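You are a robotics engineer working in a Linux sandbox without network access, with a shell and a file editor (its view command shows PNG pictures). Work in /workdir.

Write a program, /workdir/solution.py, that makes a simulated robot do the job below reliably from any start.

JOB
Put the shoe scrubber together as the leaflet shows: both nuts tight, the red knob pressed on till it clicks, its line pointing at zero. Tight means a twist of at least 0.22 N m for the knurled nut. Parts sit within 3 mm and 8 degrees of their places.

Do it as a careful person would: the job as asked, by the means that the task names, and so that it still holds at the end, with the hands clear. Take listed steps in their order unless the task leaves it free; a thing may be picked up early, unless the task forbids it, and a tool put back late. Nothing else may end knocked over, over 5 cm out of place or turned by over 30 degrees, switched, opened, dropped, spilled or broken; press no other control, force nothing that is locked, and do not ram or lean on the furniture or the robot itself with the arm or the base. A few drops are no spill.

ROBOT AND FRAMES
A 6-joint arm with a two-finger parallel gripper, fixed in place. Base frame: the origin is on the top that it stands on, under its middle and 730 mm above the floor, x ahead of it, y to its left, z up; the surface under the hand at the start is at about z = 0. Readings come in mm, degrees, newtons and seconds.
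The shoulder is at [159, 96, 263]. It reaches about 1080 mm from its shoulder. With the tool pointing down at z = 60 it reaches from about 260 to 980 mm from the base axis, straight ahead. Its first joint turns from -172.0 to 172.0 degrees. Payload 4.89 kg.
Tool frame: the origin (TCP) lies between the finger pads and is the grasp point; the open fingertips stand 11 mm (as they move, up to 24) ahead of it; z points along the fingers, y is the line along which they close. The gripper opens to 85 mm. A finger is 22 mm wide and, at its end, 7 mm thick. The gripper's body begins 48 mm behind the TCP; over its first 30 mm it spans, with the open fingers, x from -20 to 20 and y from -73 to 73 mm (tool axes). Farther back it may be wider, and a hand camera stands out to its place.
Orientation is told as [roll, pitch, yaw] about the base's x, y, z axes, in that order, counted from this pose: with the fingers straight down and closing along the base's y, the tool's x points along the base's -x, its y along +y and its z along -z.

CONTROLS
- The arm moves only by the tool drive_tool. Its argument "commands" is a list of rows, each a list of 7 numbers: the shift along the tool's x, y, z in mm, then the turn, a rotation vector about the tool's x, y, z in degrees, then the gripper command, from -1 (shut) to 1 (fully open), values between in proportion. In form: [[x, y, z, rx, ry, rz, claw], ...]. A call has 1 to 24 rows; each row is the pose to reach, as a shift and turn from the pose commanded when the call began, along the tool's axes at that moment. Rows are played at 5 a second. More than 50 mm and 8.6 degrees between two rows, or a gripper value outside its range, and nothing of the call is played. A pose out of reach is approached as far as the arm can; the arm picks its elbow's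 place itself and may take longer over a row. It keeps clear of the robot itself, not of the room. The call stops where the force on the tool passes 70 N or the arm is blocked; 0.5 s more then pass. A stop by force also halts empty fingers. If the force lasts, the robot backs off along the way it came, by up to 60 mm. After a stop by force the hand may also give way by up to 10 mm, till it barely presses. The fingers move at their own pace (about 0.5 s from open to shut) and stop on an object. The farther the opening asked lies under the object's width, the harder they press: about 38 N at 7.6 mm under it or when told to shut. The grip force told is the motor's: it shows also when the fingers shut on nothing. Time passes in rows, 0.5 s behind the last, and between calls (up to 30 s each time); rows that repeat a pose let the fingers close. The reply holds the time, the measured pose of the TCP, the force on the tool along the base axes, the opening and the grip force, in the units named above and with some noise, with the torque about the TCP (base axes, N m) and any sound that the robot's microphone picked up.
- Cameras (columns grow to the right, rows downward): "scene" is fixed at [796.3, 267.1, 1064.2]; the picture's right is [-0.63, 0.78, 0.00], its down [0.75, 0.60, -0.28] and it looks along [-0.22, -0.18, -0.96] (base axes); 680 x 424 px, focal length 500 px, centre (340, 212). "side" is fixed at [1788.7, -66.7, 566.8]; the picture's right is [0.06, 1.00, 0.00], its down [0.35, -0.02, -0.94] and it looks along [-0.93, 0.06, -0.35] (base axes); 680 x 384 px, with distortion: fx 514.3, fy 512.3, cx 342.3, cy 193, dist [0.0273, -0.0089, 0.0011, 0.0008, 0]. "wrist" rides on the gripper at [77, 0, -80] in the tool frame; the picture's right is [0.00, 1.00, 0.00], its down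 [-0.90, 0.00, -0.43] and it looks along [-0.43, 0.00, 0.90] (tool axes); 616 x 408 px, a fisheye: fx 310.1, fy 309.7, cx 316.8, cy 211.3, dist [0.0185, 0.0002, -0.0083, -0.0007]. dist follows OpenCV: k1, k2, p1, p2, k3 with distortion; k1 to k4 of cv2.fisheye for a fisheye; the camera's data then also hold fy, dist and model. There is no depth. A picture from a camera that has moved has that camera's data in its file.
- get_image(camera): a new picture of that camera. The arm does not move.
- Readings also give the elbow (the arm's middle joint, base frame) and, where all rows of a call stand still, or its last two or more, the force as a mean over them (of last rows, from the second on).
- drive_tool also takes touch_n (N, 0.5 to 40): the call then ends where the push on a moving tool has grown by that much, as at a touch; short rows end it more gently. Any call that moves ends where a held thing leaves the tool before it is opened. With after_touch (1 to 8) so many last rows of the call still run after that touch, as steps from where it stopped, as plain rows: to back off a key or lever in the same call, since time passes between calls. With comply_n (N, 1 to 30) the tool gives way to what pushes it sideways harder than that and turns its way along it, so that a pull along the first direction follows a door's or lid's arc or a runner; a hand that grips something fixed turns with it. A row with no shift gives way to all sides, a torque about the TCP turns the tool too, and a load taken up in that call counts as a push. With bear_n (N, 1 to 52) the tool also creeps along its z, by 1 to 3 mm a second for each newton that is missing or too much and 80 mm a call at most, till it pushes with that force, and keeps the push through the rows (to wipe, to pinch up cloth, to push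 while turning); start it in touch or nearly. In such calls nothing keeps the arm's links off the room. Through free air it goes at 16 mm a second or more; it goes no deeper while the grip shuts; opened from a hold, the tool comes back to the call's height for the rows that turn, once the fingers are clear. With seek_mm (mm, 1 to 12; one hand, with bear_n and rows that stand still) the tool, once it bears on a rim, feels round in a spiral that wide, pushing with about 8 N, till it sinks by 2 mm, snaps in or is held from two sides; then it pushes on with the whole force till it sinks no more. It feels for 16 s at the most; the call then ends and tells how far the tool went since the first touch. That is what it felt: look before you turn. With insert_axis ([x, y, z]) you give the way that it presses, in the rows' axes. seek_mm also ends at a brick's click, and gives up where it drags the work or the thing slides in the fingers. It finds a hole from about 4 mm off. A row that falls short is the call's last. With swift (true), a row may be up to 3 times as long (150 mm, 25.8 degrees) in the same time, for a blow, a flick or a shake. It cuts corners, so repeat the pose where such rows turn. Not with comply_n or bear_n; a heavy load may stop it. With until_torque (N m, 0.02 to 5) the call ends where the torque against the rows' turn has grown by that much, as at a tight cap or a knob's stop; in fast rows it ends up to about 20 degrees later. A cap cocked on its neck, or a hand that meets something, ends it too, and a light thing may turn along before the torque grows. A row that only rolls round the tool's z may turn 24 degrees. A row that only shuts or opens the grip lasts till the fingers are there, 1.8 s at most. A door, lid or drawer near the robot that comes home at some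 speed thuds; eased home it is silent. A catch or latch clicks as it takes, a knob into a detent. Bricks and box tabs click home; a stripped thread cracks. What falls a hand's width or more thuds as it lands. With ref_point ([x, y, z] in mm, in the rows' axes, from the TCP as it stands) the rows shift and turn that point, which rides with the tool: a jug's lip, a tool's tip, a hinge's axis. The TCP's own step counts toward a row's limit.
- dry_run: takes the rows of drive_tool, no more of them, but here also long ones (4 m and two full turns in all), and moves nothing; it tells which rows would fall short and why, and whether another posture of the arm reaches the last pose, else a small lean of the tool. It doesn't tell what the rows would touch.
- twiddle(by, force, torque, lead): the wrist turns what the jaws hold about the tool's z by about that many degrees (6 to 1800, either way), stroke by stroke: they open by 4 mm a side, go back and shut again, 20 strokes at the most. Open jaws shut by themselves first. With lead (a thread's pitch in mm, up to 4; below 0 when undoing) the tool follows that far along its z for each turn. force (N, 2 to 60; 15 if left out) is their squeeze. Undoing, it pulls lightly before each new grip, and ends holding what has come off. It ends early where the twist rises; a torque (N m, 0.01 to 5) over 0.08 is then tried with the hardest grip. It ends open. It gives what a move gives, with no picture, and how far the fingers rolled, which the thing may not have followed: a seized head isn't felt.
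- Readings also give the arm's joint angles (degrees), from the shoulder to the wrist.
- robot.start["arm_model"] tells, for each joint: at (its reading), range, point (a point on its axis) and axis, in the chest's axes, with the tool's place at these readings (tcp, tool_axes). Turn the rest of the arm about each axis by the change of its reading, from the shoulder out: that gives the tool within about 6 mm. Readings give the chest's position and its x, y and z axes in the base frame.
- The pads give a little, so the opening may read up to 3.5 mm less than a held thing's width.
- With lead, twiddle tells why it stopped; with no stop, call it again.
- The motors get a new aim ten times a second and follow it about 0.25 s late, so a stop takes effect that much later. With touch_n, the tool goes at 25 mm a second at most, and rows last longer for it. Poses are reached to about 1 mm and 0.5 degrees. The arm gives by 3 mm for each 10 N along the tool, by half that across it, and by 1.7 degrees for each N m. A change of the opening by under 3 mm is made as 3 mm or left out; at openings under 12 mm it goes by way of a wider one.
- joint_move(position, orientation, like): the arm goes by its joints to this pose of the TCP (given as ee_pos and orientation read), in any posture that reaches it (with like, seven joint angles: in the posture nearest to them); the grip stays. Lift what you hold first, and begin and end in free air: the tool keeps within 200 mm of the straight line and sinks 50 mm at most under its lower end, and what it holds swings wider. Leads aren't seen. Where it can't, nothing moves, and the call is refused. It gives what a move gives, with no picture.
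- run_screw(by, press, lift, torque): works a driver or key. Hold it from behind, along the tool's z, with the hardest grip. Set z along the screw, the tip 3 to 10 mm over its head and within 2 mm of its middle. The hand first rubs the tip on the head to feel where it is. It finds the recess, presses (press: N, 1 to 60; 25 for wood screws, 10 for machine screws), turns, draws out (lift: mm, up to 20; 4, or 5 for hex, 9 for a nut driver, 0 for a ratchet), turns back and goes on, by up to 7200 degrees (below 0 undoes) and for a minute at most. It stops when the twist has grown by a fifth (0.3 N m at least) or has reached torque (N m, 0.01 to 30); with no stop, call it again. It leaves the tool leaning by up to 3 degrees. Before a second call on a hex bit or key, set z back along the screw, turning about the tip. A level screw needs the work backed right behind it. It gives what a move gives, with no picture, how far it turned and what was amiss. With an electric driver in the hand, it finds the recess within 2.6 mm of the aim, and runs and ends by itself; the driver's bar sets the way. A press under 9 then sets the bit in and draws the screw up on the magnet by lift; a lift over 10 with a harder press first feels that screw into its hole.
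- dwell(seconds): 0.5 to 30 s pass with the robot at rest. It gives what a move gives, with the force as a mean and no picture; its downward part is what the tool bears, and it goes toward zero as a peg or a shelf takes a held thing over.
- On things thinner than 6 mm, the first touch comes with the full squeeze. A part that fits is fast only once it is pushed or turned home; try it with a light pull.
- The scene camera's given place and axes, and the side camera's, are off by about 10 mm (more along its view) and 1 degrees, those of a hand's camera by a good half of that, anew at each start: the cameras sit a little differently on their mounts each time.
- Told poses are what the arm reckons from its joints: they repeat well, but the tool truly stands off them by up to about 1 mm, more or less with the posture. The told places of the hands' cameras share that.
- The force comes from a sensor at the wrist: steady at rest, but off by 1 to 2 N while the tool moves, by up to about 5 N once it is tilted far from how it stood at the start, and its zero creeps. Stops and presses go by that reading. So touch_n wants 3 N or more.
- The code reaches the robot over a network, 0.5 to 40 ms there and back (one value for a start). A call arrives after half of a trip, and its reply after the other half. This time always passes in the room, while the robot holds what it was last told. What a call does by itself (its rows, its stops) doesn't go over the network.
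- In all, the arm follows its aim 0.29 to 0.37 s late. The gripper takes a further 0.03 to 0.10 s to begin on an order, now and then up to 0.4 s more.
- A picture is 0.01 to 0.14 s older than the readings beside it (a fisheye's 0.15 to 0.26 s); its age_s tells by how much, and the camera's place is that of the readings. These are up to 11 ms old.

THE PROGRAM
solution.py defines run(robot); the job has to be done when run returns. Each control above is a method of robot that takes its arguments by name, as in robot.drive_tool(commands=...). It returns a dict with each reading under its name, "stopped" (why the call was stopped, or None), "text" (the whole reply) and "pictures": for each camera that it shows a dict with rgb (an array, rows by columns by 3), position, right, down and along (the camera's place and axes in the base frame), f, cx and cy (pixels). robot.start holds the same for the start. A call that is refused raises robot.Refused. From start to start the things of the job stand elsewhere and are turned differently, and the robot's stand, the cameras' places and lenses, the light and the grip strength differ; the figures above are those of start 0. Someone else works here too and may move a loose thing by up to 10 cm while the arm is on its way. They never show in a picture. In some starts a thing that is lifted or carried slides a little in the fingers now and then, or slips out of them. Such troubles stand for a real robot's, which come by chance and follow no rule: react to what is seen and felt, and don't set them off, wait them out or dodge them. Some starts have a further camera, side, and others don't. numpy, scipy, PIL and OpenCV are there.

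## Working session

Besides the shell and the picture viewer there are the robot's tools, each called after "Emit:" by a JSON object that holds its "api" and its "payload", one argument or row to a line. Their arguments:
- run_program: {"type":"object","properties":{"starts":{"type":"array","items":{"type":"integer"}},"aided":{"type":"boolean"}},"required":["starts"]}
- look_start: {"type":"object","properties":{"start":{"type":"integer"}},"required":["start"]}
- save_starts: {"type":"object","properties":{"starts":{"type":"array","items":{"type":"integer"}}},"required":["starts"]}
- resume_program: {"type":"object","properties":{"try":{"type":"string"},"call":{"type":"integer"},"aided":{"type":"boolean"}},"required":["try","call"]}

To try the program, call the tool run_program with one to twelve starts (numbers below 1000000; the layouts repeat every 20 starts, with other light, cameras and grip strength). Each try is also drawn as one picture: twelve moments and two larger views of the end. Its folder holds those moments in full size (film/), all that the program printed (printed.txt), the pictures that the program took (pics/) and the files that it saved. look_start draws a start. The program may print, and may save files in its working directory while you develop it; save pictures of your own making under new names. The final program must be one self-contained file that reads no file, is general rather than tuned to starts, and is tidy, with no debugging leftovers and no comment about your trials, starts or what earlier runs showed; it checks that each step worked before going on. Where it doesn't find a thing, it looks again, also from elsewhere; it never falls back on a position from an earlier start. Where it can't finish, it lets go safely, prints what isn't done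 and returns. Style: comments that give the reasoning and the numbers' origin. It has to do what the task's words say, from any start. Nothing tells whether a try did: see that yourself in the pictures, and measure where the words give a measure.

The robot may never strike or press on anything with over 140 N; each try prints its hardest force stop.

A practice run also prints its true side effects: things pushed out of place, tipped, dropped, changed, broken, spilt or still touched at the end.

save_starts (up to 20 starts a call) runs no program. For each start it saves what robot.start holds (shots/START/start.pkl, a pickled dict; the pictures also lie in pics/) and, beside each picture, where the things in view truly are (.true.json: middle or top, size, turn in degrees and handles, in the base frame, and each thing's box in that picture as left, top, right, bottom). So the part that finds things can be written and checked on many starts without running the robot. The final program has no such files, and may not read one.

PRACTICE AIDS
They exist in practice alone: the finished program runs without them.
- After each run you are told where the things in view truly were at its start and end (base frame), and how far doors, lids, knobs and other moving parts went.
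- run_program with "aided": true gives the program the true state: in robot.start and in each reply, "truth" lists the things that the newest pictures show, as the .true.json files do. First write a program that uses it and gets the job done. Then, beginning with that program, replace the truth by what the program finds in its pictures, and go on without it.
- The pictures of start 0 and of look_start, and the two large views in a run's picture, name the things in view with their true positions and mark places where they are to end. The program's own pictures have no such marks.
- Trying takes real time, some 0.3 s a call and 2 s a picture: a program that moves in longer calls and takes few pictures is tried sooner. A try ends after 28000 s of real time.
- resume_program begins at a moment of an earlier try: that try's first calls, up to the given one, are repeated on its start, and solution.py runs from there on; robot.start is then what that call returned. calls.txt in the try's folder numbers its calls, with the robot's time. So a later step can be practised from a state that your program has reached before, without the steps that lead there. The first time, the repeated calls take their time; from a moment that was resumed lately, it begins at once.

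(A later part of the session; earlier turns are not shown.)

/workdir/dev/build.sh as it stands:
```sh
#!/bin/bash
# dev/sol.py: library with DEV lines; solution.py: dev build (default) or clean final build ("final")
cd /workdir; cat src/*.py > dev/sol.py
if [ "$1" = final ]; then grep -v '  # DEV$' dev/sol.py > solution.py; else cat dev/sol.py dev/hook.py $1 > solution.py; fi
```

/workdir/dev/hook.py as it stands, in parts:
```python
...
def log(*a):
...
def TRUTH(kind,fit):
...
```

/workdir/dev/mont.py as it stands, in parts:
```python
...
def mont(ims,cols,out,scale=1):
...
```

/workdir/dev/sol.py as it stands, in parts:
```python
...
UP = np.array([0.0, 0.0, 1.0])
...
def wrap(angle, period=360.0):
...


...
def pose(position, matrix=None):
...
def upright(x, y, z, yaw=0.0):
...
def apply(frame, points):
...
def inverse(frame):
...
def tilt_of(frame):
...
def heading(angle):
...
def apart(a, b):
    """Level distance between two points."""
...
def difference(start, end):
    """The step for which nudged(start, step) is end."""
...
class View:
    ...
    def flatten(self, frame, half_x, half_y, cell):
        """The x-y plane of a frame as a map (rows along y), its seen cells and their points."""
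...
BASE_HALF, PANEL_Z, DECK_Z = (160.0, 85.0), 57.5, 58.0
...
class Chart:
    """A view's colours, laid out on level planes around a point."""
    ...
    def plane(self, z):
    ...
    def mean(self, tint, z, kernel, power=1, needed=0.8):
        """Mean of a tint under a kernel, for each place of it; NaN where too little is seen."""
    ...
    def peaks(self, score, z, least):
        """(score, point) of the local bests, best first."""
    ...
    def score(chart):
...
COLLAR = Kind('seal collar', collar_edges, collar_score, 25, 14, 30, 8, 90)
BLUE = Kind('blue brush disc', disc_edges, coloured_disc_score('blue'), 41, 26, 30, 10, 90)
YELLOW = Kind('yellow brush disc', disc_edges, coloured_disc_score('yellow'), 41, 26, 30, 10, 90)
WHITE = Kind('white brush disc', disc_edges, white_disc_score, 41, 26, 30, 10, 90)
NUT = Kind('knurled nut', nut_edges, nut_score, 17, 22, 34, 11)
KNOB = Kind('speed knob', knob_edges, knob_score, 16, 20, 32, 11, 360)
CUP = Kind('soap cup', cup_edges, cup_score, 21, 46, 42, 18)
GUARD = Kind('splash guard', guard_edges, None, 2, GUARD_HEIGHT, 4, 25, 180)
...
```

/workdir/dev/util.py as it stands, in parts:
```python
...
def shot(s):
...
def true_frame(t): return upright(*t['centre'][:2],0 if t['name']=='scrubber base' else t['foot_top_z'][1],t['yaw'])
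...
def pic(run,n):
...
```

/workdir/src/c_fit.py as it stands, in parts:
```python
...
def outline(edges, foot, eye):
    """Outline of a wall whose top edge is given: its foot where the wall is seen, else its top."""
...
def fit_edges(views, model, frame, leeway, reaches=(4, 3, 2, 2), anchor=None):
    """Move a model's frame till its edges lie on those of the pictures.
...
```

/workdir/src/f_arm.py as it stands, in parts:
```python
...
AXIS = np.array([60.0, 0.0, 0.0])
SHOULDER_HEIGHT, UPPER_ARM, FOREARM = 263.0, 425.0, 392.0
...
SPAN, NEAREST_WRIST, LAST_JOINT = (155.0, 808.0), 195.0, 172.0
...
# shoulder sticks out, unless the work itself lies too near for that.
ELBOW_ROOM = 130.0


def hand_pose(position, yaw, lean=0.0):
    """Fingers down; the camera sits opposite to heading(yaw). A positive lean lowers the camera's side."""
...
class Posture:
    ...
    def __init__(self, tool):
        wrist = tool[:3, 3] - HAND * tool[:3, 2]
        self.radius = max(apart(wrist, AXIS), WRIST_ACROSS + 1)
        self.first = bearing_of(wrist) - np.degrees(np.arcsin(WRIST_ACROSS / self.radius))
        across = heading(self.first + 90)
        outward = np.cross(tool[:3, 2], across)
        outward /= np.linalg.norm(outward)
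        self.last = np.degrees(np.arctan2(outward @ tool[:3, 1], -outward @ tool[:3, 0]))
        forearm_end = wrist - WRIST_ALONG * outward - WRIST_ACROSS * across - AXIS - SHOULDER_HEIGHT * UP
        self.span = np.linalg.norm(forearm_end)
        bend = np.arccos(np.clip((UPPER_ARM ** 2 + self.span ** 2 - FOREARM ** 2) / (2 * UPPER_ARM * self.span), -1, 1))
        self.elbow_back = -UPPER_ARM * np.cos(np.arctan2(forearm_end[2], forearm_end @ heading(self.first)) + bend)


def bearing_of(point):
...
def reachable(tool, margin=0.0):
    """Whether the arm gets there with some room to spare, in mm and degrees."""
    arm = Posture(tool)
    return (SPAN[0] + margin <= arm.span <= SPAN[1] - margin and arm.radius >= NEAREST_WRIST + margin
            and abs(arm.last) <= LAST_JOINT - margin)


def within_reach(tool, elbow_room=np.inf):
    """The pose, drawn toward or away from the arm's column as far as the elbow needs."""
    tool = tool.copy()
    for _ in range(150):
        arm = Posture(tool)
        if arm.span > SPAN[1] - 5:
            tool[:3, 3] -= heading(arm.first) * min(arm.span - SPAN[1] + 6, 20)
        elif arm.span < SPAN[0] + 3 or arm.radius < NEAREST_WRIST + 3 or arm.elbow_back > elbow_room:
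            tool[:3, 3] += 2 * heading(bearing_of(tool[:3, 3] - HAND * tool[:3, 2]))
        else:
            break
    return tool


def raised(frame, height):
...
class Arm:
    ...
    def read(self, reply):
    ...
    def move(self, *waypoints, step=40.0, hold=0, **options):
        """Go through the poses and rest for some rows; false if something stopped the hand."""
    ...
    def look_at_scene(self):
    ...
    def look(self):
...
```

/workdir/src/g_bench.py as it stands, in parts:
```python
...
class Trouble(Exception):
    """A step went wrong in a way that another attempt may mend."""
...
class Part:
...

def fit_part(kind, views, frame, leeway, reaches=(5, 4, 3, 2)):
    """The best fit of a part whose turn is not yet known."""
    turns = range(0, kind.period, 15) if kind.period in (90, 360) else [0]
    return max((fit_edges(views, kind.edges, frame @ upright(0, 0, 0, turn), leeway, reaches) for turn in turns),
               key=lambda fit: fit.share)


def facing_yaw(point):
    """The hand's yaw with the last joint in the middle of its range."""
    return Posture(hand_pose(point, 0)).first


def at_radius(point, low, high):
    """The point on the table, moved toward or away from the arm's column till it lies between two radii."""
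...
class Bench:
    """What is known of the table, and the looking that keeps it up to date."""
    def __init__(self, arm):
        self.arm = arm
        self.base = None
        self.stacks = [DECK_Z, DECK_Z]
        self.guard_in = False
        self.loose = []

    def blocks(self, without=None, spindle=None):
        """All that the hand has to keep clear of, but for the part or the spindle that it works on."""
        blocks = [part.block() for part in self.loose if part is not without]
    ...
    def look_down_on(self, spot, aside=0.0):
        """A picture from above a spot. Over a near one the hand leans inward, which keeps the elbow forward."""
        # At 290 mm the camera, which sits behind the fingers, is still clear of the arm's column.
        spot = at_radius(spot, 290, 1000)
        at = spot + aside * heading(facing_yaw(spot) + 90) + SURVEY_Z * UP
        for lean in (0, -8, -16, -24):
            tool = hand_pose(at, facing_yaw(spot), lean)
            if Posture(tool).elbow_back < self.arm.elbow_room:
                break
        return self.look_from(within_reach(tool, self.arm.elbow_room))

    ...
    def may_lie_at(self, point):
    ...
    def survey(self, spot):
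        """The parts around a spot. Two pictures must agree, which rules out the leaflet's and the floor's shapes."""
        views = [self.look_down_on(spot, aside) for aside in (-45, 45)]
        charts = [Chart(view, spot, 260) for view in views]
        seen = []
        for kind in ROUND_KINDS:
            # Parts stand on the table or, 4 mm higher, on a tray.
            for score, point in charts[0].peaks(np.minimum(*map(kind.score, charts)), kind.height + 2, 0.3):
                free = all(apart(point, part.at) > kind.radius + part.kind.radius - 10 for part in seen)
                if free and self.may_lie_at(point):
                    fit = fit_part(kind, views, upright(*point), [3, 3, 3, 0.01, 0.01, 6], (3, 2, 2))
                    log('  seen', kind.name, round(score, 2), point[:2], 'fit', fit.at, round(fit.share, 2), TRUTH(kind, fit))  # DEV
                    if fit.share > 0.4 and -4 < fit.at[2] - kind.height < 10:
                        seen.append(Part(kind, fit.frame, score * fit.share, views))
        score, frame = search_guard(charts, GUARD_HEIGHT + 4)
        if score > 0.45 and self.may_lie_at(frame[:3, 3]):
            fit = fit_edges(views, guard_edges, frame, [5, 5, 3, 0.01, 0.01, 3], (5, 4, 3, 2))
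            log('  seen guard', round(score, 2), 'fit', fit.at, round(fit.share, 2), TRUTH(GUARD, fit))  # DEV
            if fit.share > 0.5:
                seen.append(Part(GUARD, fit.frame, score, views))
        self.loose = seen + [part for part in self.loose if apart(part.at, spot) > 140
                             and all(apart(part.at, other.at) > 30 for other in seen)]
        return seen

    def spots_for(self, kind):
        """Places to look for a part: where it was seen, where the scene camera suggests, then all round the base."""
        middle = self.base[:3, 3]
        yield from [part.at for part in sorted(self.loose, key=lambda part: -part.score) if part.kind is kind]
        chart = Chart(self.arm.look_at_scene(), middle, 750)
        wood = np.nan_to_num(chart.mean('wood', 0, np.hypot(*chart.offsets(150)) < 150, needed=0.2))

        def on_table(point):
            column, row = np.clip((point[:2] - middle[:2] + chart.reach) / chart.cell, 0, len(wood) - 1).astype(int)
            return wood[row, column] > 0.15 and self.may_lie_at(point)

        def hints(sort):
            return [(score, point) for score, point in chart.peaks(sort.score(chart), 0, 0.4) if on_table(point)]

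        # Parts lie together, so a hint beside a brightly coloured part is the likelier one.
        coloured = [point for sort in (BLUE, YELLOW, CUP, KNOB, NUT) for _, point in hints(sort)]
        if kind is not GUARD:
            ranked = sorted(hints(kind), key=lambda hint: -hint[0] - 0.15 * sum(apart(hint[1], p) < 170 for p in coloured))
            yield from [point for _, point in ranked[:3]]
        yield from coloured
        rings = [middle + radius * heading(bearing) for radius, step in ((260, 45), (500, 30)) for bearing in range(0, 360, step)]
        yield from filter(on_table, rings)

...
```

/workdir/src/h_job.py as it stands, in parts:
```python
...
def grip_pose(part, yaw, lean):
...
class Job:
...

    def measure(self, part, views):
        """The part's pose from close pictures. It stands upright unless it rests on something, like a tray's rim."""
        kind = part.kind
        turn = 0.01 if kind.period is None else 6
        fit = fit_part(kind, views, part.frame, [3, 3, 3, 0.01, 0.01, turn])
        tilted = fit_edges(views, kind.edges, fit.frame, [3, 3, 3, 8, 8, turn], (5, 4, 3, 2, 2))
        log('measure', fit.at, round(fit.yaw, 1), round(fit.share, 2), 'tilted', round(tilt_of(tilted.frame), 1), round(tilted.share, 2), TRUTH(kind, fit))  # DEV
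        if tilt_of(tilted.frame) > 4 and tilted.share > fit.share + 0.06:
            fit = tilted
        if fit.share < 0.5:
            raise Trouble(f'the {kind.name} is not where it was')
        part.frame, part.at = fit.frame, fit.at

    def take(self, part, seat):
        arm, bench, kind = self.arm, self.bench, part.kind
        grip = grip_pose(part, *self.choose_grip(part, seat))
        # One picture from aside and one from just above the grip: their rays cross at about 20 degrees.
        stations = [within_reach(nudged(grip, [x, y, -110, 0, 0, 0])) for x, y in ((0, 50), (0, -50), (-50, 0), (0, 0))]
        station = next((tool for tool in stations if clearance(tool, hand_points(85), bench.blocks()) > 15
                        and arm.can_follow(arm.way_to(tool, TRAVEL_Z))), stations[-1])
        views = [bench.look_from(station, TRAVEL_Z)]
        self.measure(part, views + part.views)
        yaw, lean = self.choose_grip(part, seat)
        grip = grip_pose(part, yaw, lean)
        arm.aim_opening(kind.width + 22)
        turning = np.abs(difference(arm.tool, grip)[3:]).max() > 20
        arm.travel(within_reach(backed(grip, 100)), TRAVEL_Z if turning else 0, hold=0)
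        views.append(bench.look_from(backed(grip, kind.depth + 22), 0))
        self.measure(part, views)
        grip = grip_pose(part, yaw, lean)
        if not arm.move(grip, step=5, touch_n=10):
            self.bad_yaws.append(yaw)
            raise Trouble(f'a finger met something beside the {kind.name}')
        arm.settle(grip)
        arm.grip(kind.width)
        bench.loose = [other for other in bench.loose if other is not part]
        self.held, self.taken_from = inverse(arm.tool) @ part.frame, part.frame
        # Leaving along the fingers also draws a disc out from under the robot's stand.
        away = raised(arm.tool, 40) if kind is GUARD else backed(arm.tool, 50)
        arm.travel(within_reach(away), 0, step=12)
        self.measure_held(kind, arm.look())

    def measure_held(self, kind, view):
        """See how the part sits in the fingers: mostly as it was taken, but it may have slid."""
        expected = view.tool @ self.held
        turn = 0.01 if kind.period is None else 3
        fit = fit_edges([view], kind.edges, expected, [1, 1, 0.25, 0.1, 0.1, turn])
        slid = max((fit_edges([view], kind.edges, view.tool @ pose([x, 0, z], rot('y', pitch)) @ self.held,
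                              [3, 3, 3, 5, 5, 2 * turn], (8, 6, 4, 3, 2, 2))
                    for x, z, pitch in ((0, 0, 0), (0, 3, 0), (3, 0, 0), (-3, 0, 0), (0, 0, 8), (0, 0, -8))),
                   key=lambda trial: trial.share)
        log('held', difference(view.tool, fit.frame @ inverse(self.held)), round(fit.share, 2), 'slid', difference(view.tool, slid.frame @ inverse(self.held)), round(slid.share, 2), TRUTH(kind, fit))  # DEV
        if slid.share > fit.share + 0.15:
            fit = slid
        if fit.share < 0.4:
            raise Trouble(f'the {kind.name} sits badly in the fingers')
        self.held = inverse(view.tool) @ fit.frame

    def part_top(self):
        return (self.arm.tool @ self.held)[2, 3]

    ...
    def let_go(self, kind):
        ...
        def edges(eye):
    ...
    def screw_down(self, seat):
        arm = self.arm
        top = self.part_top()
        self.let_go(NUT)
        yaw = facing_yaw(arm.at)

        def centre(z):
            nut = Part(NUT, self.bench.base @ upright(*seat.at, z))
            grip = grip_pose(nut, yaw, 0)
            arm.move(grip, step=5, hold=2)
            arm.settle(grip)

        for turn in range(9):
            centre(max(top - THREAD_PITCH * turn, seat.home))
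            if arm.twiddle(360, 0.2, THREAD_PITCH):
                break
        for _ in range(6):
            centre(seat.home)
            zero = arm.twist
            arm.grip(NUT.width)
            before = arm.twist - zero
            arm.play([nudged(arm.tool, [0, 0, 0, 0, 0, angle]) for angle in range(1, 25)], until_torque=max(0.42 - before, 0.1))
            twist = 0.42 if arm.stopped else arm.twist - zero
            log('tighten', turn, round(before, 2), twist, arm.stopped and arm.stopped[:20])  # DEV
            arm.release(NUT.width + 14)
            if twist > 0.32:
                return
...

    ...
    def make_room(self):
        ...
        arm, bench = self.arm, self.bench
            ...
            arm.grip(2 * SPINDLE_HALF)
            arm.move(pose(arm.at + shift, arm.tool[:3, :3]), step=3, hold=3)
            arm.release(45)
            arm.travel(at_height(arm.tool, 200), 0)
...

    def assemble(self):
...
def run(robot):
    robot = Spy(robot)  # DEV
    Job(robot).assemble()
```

View /workdir/tmp/a.png

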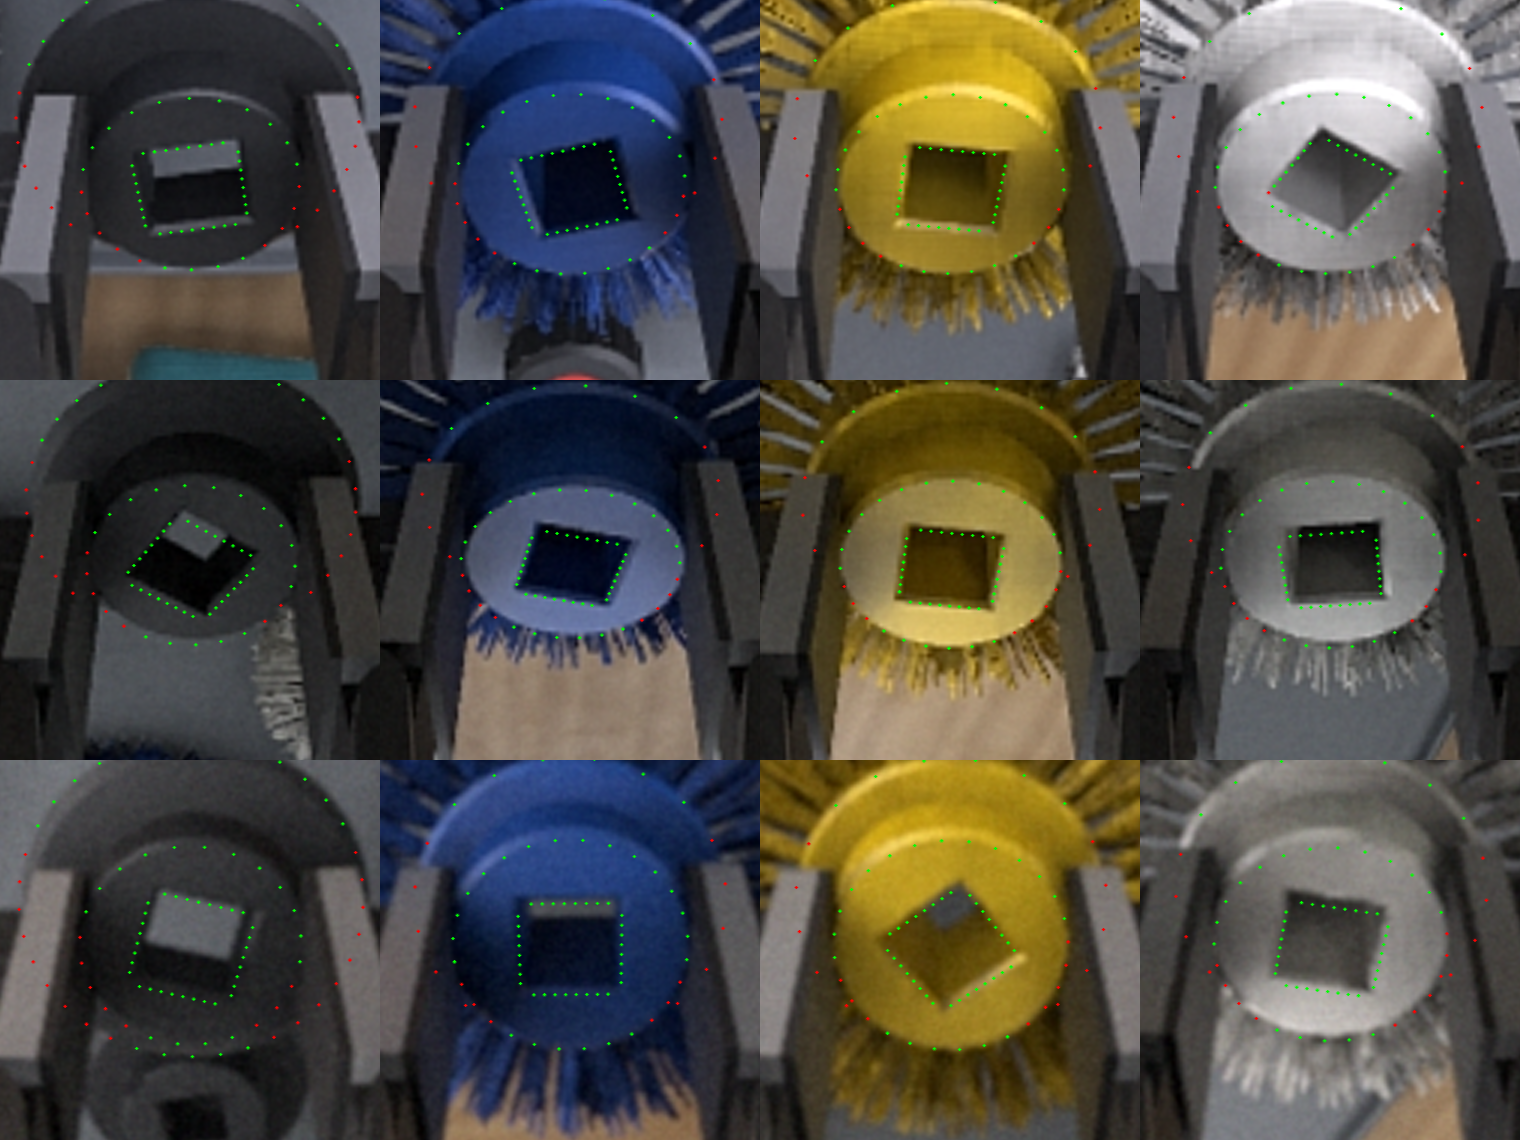

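```bash
cd /workdir; cat >> dev/util.py <<'E'
KINDS=(COLLAR,BLUE,YELLOW,WHITE,NUT,KNOB,CUP,GUARD)
def events(run,tag):
    last=None;kind=None
    for l in open(f'/workdir/runs/{run}/log.txt'):
        if 'PIC wrist' in l: last=int(l.split('wrist')[1])
        if l.startswith('grip'): kind=[k for k in KINDS if k.name in l][0]
        if l.startswith(tag): yield kind,last,l
def truth_of(kind,v,T):
    t=min([t for t in T if t['name']==kind.name],key=lambda t:apart(t['centre'],v.tool[:3,3]))
    return upright(*t['centre'][:2],t['centre'][2]+kind.height/2,t['yaw']),t
E
cat > tmp/yaw.py <<'E'
import sys; sys.path.insert(0,'dev')
from util import *
def square_turn(views, frame,sig=2,p=1,w=5):
    angles, weights = [], []
    for view in views:
        rgb, seen, _ = view.flatten(frame, 12, 12, 0.25)
        level = cv2.GaussianBlur(np.log(np.maximum(rgb, 0) + 25), (0, 0), sig)
        dy, dx = np.gradient(level, axis=(0, 1))
        square = ((dx + 1j * dy) ** 2).sum(-1)
        radius = np.hypot(*np.meshgrid(*[np.linspace(-12, 12, len(level))] * 2))
        use = seen & (radius > 3) & (radius < 10.5)
        angles.append(np.degrees(np.angle(square[use])) / 2); weights.append(np.abs(square[use])**(p/2))
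    angles, weights = np.concatenate(angles), np.concatenate(weights)
    turns = np.arange(-45, 45, 0.25)
    votes = np.exp(-0.5 * (wrap(angles[:, None] - turns, 90) / w) ** 2).T @ weights
    return turns[votes.argmax()]
D=[]
for run in ('018_start21','018_start35','018_start38'):
    for tag in('measure','held'):
        for kind,n,l in events(run,tag):
            if kind.period==90:
                v,T=pic(run,n); F,t=truth_of(kind,v,T); D.append((tag,kind,v,F,float(l.split('yaw')[-1].split()[0])))
for par in ((2,1,5),(2,2,5),(2,2,3),(3,2,4),(1.5,2,5),(2,3,4)):
    for tag in('measure','held'):
        e=np.array([square_turn([v],F,*par) for tg,k,v,F,_ in D if tg==tag]); print(par,tag,len(e),'rms %.2f'%np.sqrt((e**2).mean()),np.sort(abs(e))[-5:])
for tag in('measure','held'):
    e=np.array([d[4] for d in D if d[0]==tag]); print('old',tag,'rms %.2f'%np.sqrt((e**2).mean()),np.sort(abs(e))[-5:])
E
python3 tmp/yaw.py; cat > tmp/tab.py <<'E'
import sys; sys.path.insert(0,'dev')
from util import *
ims=[]
for s in (1,3,7,8,9,10,15,16,18,24,33,34):
    v,T=shot(s)['scene']; b=[t for t in T if t['name']=='scrubber base']; c=np.array(b[0]['centre'] if b else [320,0,0.])
    ch=Chart(v,c,800,5); col,seen,P=ch.plane(0)
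    rgb=v.flatten(upright(*c[:2],0),800,800,5)[0][...,::-1]*seen[...,None]
    m=(col['wood']*seen>0.7)
    im=rgb.copy(); im[m]=im[m]*.5+[0,110,0]
    ims.append(im[::-1].clip(0,255).astype(np.uint8))
mont(ims,4,'tmp/a.png',1.15)
E
python3 tmp/tab.py
```

```text
(2, 1, 5) measure 50 rms 0.56 [1.   1.25 1.25 1.25 1.5 ]
(2, 1, 5) held 72 rms 0.97 [2.   2.25 2.25 2.5  2.75]
(2, 2, 5) measure 50 rms 0.57 [1.   1.   1.25 1.25 1.5 ]
(2, 2, 5) held 72 rms 0.88 [1.75 1.75 2.   2.25 2.5 ]
(2, 2, 3) measure 50 rms 0.80 [1.5  1.5  1.5  1.75 1.75]
(2, 2, 3) held 72 rms 1.11 [2.25 2.25 2.5  2.75 3.  ]
(3, 2, 4) measure 50 rms 0.56 [1.  1.  1.  1.  1.5]
(3, 2, 4) held 72 rms 0.91 [2.   2.   2.   2.   2.25]
(1.5, 2, 5) measure 50 rms 0.69 [1.25 1.25 1.25 1.5  1.5 ]
(1.5, 2, 5) held 72 rms 0.98 [2.25 2.25 2.25 2.25 2.75]
(2, 3, 4) measure 50 rms 0.76 [1.25 1.5  1.5  1.75 1.75]
(2, 3, 4) held 72 rms 0.99 [2.   2.25 2.25 2.5  2.5 ]
old measure rms 2.37 [4. 5. 6. 6. 7.]
old held rms 1.91 [4. 4. 5. 5. 6.]
```

View /workdir/tmp/a.png

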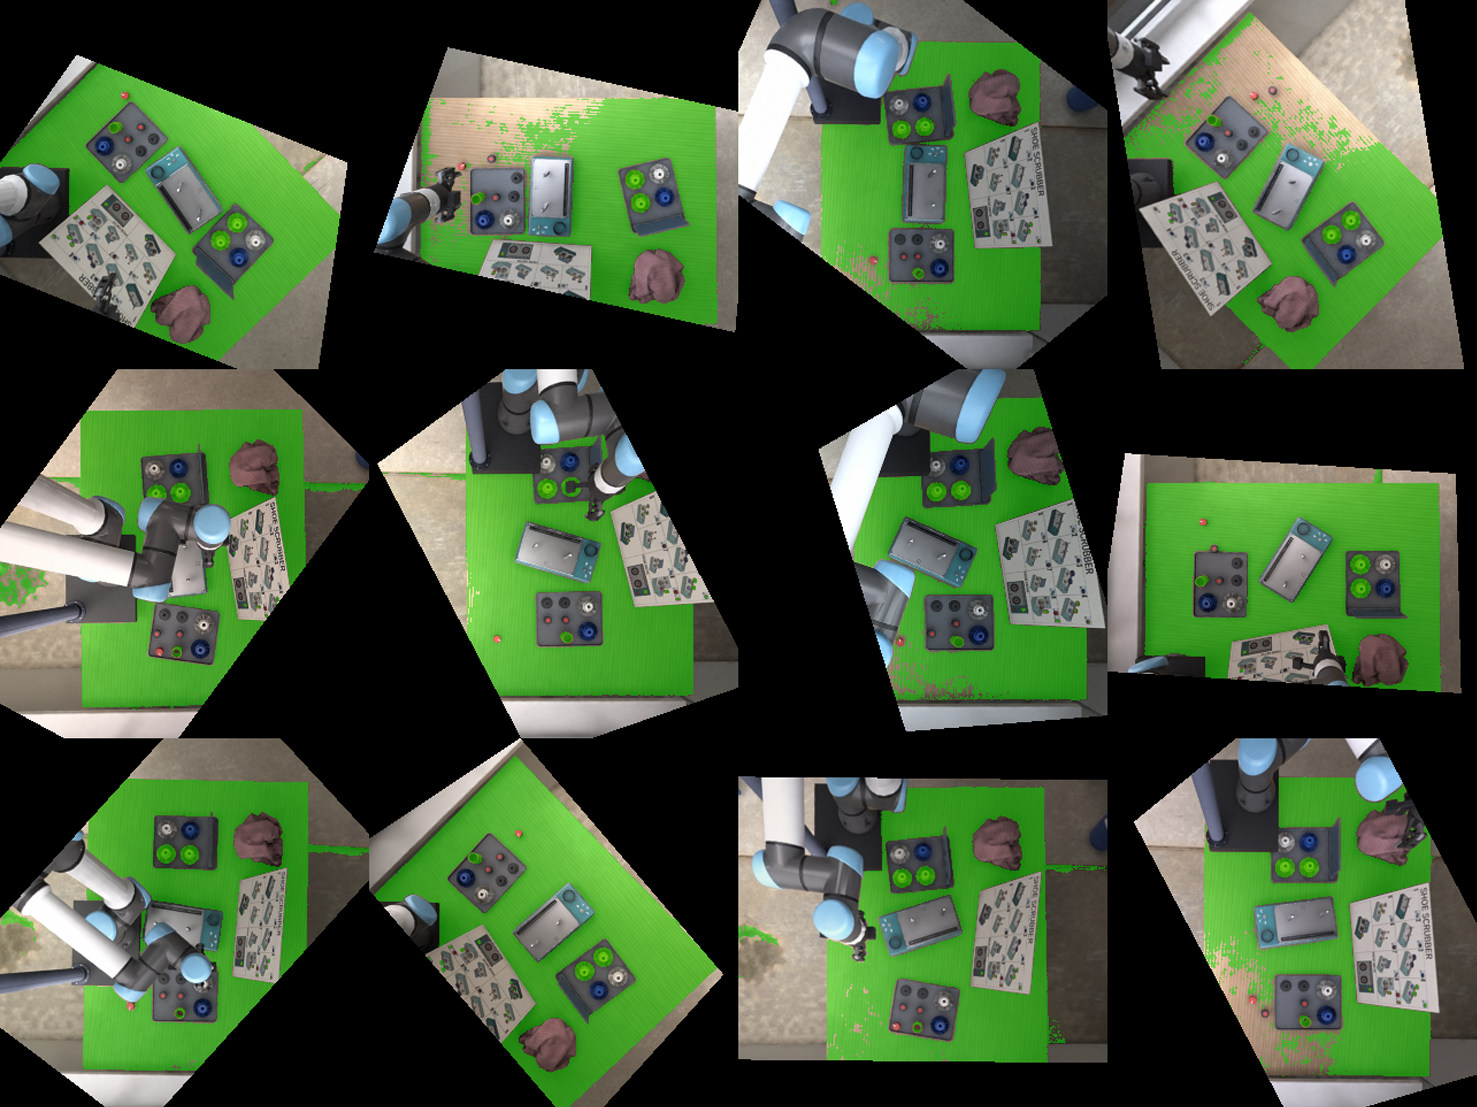

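```bash
cd /workdir
cat >> src/c_fit.py <<'E'


def square_turn(views, frame):
    """By how much a square hole is turned from a frame's axes: the commonest direction of its edges.

    Both edges of its chamfer run alike, so it does not matter which of them catches the light.
    """
    angles, weights = [], []
    for view in views:
        rgb, seen, points = view.flatten(frame, 12, 12, 0.25)
        along_y, along_x = np.gradient(cv2.GaussianBlur(np.log(np.maximum(rgb, 0) + 25), (0, 0), 2.5), axis=(0, 1))
        doubled = ((along_x + 1j * along_y) ** 2).sum(-1)[seen & (np.linalg.norm(points - frame[:3, 3], axis=-1) < 10.5)]
        angles.append(np.degrees(np.angle(doubled)) / 2)
        weights.append(np.abs(doubled))
    turns = np.arange(-45, 45, 0.25)
    votes = np.histogram(wrap(np.concatenate(angles), 90), np.r_[turns, 45] - 0.125, weights=np.concatenate(weights))[0]
    return turns[(np.exp(-0.5 * (wrap(turns[:, None] - turns, 90) / 5) ** 2) @ votes).argmax()]
E
python3 - <<'E'
s=open('src/f_arm.py').read()
s=s.replace('''        self.elbow_back = -UPPER_ARM''','''        corners = apply(tool, CAMERA_CORNERS) - AXIS - SHOULDER_HEIGHT * UP
        self.camera_gap = np.hypot(corners @ heading(self.first), corners[:, 2]).min() - SHOULDER_RADIUS
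        self.elbow_back = -UPPER_ARM''')
s=s.replace('''ELBOW_ROOM = 130.0
''','''ELBOW_ROOM = 130.0
# Close to the column, the hand camera's housing can meet the shoulder's.
SHOULDER_RADIUS, CAMERA_CORNERS = 68.0, [[100, y, z] for y in (-40, 40) for z in (-62, -110)]
''')
s=s.replace('''            and abs(arm.last) <= LAST_JOINT - margin)''','''            and abs(arm.last) <= LAST_JOINT - margin and arm.camera_gap >= margin)''')
s=s.replace('''        elif arm.span < SPAN[0] + 3 or arm.radius < NEAREST_WRIST + 3 or arm.elbow_back > elbow_room:''','''        elif min(arm.span - SPAN[0], arm.radius - NEAREST_WRIST, arm.camera_gap) < 3 or arm.elbow_back > elbow_room:''')
open('src/f_arm.py','w').write(s)

s=open('src/g_bench.py').read()
a=s.index('def fit_part('); b=s.index('def facing_yaw(')
s=s[:a]+'''def fit_part(kind, views, frame, leeway, reaches=(5, 4, 3, 2)):
    """The best fit of a part whose turn is not yet known. leeway is that of its shifts and tilts."""
    if kind.period == 90:
        for _ in range(2):
            fit = fit_edges(views, kind.edges, frame @ upright(0, 0, 0, square_turn(views, frame)), [*leeway, 0.1], reaches)
            frame = fit.frame
        return fit
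    turns, play = range(0, 360, 15) if kind is KNOB else [0], 6 if kind.period else 0.01
    return max((fit_edges(views, kind.edges, frame @ upright(0, 0, 0, turn), [*leeway, play], reaches) for turn in turns),
               key=lambda fit: fit.share)


'''+s[b:]
s=s.replace("[3, 3, 3, 0.01, 0.01, 6], (3, 2, 2))","[3, 3, 3, 0.01, 0.01], (3, 2, 2))")
s=s.replace('''        self.loose = []

''','''        self.loose = []
        self.table = np.zeros((0, 2), np.float32)

''',1)
s=s.replace('''        spot = at_radius(spot, 290, 1000)
''','''        spot = at_radius(spot, 290, 1000)
        # Farther round than this, the arm nears the mast on its stand.
        first = facing_yaw(spot)
        spot = AXIS + apart(spot, AXIS) * heading(bearing_of(spot) + np.clip(first, -92, 92) - first)
''')
a=s.index('    def spots_for('); 
s=s[:a]+'''    def note_table(self, chart):
        """Add the wood in a chart to the table's outline. Specks and streaks on the floor do not count."""
        colours, seen, points = chart.plane(0)
        wood = (cv2.blur(colours['wood'] * seen, (7, 7)) > 0.4).astype(np.uint8)
        wood = cv2.morphologyEx(wood, cv2.MORPH_OPEN, np.ones((int(70 / chart.cell),) * 2))
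        corners = apply(self.base, [[x * BASE_HALF[0], y * BASE_HALF[1], 0] for x in (-1, 1) for y in (-1, 1)])
        self.table = cv2.convexHull(np.vstack([self.table, points[wood > 0, :2], corners[:, :2]]).astype(np.float32))[:, 0]

    def inside_table(self, point):
        return cv2.pointPolygonTest(self.table, (float(point[0]), float(point[1])), True)

    def over_table(self, spot):
        """The spot, drawn toward the base till the hand over it stays within the table, clear of any wall."""
        for share in np.linspace(0, 1, 40):
            nearer = spot + (self.base[:3, 3] - spot) * share
            if self.inside_table(nearer) > 120:
                break
        return nearer

    def spots_for(self, kind):
        """Places to look for a part: where it was seen, where the scene camera suggests, then all round the base."""
        middle = self.base[:3, 3]
        yield from [part.at for part in sorted(self.loose, key=lambda part: -part.score) if part.kind is kind]
        chart = Chart(self.arm.look_at_scene(), middle, 750)
        self.note_table(chart)

        def hints(sort):
            return [(score, point) for score, point in chart.peaks(sort.score(chart), 0, 0.4)
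                    if self.inside_table(point) > -100 and self.may_lie_at(point)]

        # Parts lie together, so a hint beside a brightly coloured part is the likelier one.
        coloured = [point for sort in (YELLOW, CUP, KNOB, NUT, BLUE) for _, point in hints(sort)]
        if kind is not GUARD:
            ranked = sorted(hints(kind), key=lambda hint: -hint[0] - 0.15 * sum(apart(hint[1], p) < 170 for p in coloured))
            yield from [self.over_table(point) for _, point in ranked[:3]]
        rings = [middle + radius * heading(bearing) for radius, step in ((260, 45), (500, 30)) for bearing in range(0, 360, step)]
        yield from map(self.over_table, coloured + rings)

    def find(self, kind):
        visited = []
        for spot in self.spots_for(kind):
            if all(apart(spot, other) > 90 for other in visited):
                visited.append(spot)
                found = [part for part in self.survey(spot) if part.kind is kind]
                if found:
                    return max(found, key=lambda part: part.score - apart(part.at, spot) / 1000)
        raise Trouble(f'no {kind.name} was found')
'''
open('src/g_bench.py','w').write(s)

s=open('src/h_job.py').read()
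a=s.index('    def measure(self, part, views):'); b=s.index('    def take(self')
s=s[:a]+'''    def measure(self, part, views):
        """The part's pose from close pictures. It stands upright unless it rests on something, like a tray's rim."""
        kind = part.kind
        fit = fit_part(kind, views, part.frame, [3, 3, 3, 0.01, 0.01])
        tilted = fit_edges(views, kind.edges, fit.frame, [3, 3, 3, 8, 8, 0.5], (5, 4, 3, 2, 2))
        if tilt_of(tilted.frame) > 4 and tilted.share > fit.share + 0.06:
            fit = tilted
        # Someone may have moved it since the older pictures, so the newest has to agree by itself.
        newest = fit_edges(views[-1:], kind.edges, fit.frame, [0.3, 0.3, 0.3, 0.01, 0.01, 0.01], (2, 2))
        log('measure', fit.at, round(fit.yaw, 1), round(fit.share, 2), 'tilted', round(tilt_of(tilted.frame), 1), round(tilted.share, 2), 'newest', round(newest.share, 2), TRUTH(kind, fit))  # DEV
        if min(fit.share, newest.share + 0.05) < 0.45:
            raise Trouble(f'the {kind.name} is not where it was')
        part.frame, part.at = fit.frame, fit.at

'''+s[b:]
s=s.replace("self.measure(part, views + part.views)","self.measure(part, part.views + views)")
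s=s.replace('''        # Leaving along the fingers''','''        self.measure_held(kind, arm.look())
        # Leaving along the fingers''')
a=s.index('    def measure_held(self'); b=s.index('    def part_top(self')
s=s[:a]+'''    def measure_held(self, kind, view):
        """See how the part sits in the fingers: mostly as it was taken, but it may have slid."""
        expected = view.tool @ self.held
        leeway = [2, 2, 0.05, 0.05, 0.05]
        trials = [fit_edges([view], kind.edges, raised(expected, -drop), [*leeway, 3 if kind is KNOB or kind is GUARD else 0.1], (6, 4, 3, 2))
                  for drop in (0, 3, 6, 9)]
        fit = max(trials, key=lambda trial: trial.share + 0.3 * (trial is trials[0]))
        if kind.period == 90:
            fit = fit_part(kind, [view], fit.frame, leeway, (3, 2))
        log('held', difference(view.tool, fit.frame @ inverse(self.held)), round(fit.share, 2), 'drops', np.array([t.share for t in trials]), TRUTH(kind, fit))  # DEV
        if fit.share < 0.35:
            raise Trouble(f'the {kind.name} sits badly in the fingers')
        self.held = inverse(view.tool) @ fit.frame

'''+s[b:]
s=s.replace('''        yaw = facing_yaw(arm.at)

        def centre(z):
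            nut = Part(NUT, self.bench.base @ upright(*seat.at, z))
            grip = grip_pose(nut, yaw, 0)
''','''
        def grip_at(z, last):
            return grip_pose(Part(NUT, self.bench.base @ upright(*seat.at, z)), facing_yaw(arm.at) - last, 0)

        # A stroke turns the last joint on by 90 degrees. Near the column the camera must stay off to one side.
        last = max((-45, 65, -155), key=lambda last: sum(reachable(grip_at(seat.home, last + turn), 4) for turn in (0, 45, 90)))

        def centre(z):
            grip = grip_at(z, last)
''')
s=s.replace('''            arm.move(pose(arm.at + shift, arm.tool[:3, :3]), step=3, hold=3)
''','''            # Held so high up, the base would dig its front edge in; with most of its weight borne it slides freely.
            there = pose(arm.at + shift, arm.tool[:3, :3])
            arm.move(raised(arm.tool, 5), raised(there, 5), there, step=3, hold=3, touch_n=40)
''')
s=s.replace('''    Job(robot).assemble()''','''    try:
        Job(robot).assemble()
    except (Trouble, Unfinished) as reason:
        print(f'Not finished: {reason}.')''')
open('src/h_job.py','w').write(s)
E
cat > dev/nonut.py <<'E'
Job.screw_down=lambda self,seat: self.let_go(NUT)
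E
cat > tmp/tab2.py <<'E'
import sys; sys.path.insert(0,'dev')
from util import *
for s in range(40):
    sh=shot(s); v,T=sh['scene']; T=T+sh['side'][1]; b=[t for t in T if t['name']=='scrubber base'][0]
    B=Bench(None); B.base=true_frame(b); B.note_table(Chart(v,B.base[:3,3],750))
    P=[np.array(t['centre']) for t in T if t['name'] in [k.name for k in KINDS]]
    (cx,cy),(w,h),a=cv2.minAreaRect(B.table)
    print(s,int(max(w,h)),int(min(w,h)),'inside',int(min(B.inside_table(p) for p in P)),'off',int(max(apart(p,B.over_table(p)) for p in P)),end=' | ')
E
dev/build.sh dev/nonut.py; python3 tmp/tab2.py
```

```text
0 1289 970 inside 223 off 0 | 1 1304 887 inside 92 off 59 | 2 1279 952 inside 217 off 0 | 3 1290 980 inside 85 off 41 | 4 1295 961 inside 207 off 0 | 5 1306 764 inside 159 off 0 | 6 1301 978 inside 185 off 0 | 7 1257 955 inside 126 off 0 | 8 1294 1019 inside 137 off 0 | 9 1294 1284 inside 172 off 0 | 10 993 968 inside -109 off 242 | 11 1272 962 inside 188 off 0 | 12 1240 977 inside 84 off 42 | 13 1282 975 inside 148 off 0 | 14 1257 955 inside 121 off 0 | 15 1351 957 inside 58 off 111 | 16 1284 909 inside 159 off 0 | 17 1302 985 inside 94 off 32 | 18 1271 971 inside 168 off 0 | 19 1284 986 inside 182 off 0 | 20 1295 827 inside 197 off 0 | 21 1283 802 inside 159 off 0 | 22 1264 852 inside 77 off 58 | 23 1260 908 inside 154 off 0 | 24 1282 945 inside 209 off 0 | 25 1287 990 inside 170 off 0 | 26 1269 971 inside 157 off 0 | 27 1342 858 inside 36 off 100 | 28 1283 1022 inside 177 off 0 | 29 1311 903 inside -111 off 283 | 30 1303 999 inside 131 off 0 | 31 1282 932 inside 161 off 0 | 32 1275 902 inside 55 off 94 | 33 1199 1022 inside 143 off 0 | 34 1302 987 inside 80 off 46 | 35 1336 933 inside 97 off 40 | 36 1262 960 inside 171 off 0 | 37 1308 994 inside 100 off 32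 | 38 1310 884 inside 98 off 42 | 39 1298 998 inside 186 off 0 | 
```

```bash
cd /workdir; python3 - <<'E'
s=open('src/g_bench.py').read()
s=s.replace('''        charts = [Chart(view, spot, 260) for view in views]
''','''        charts = [Chart(view, spot, 260) for view in views]
        self.note_table(charts[0])
''')
open('src/g_bench.py','w').write(s)
E
dev/build.sh dev/nonut.py; python3 -c "import sys; sys.path.insert(0,'dev'); import sol"
```

```text
(no output)
```

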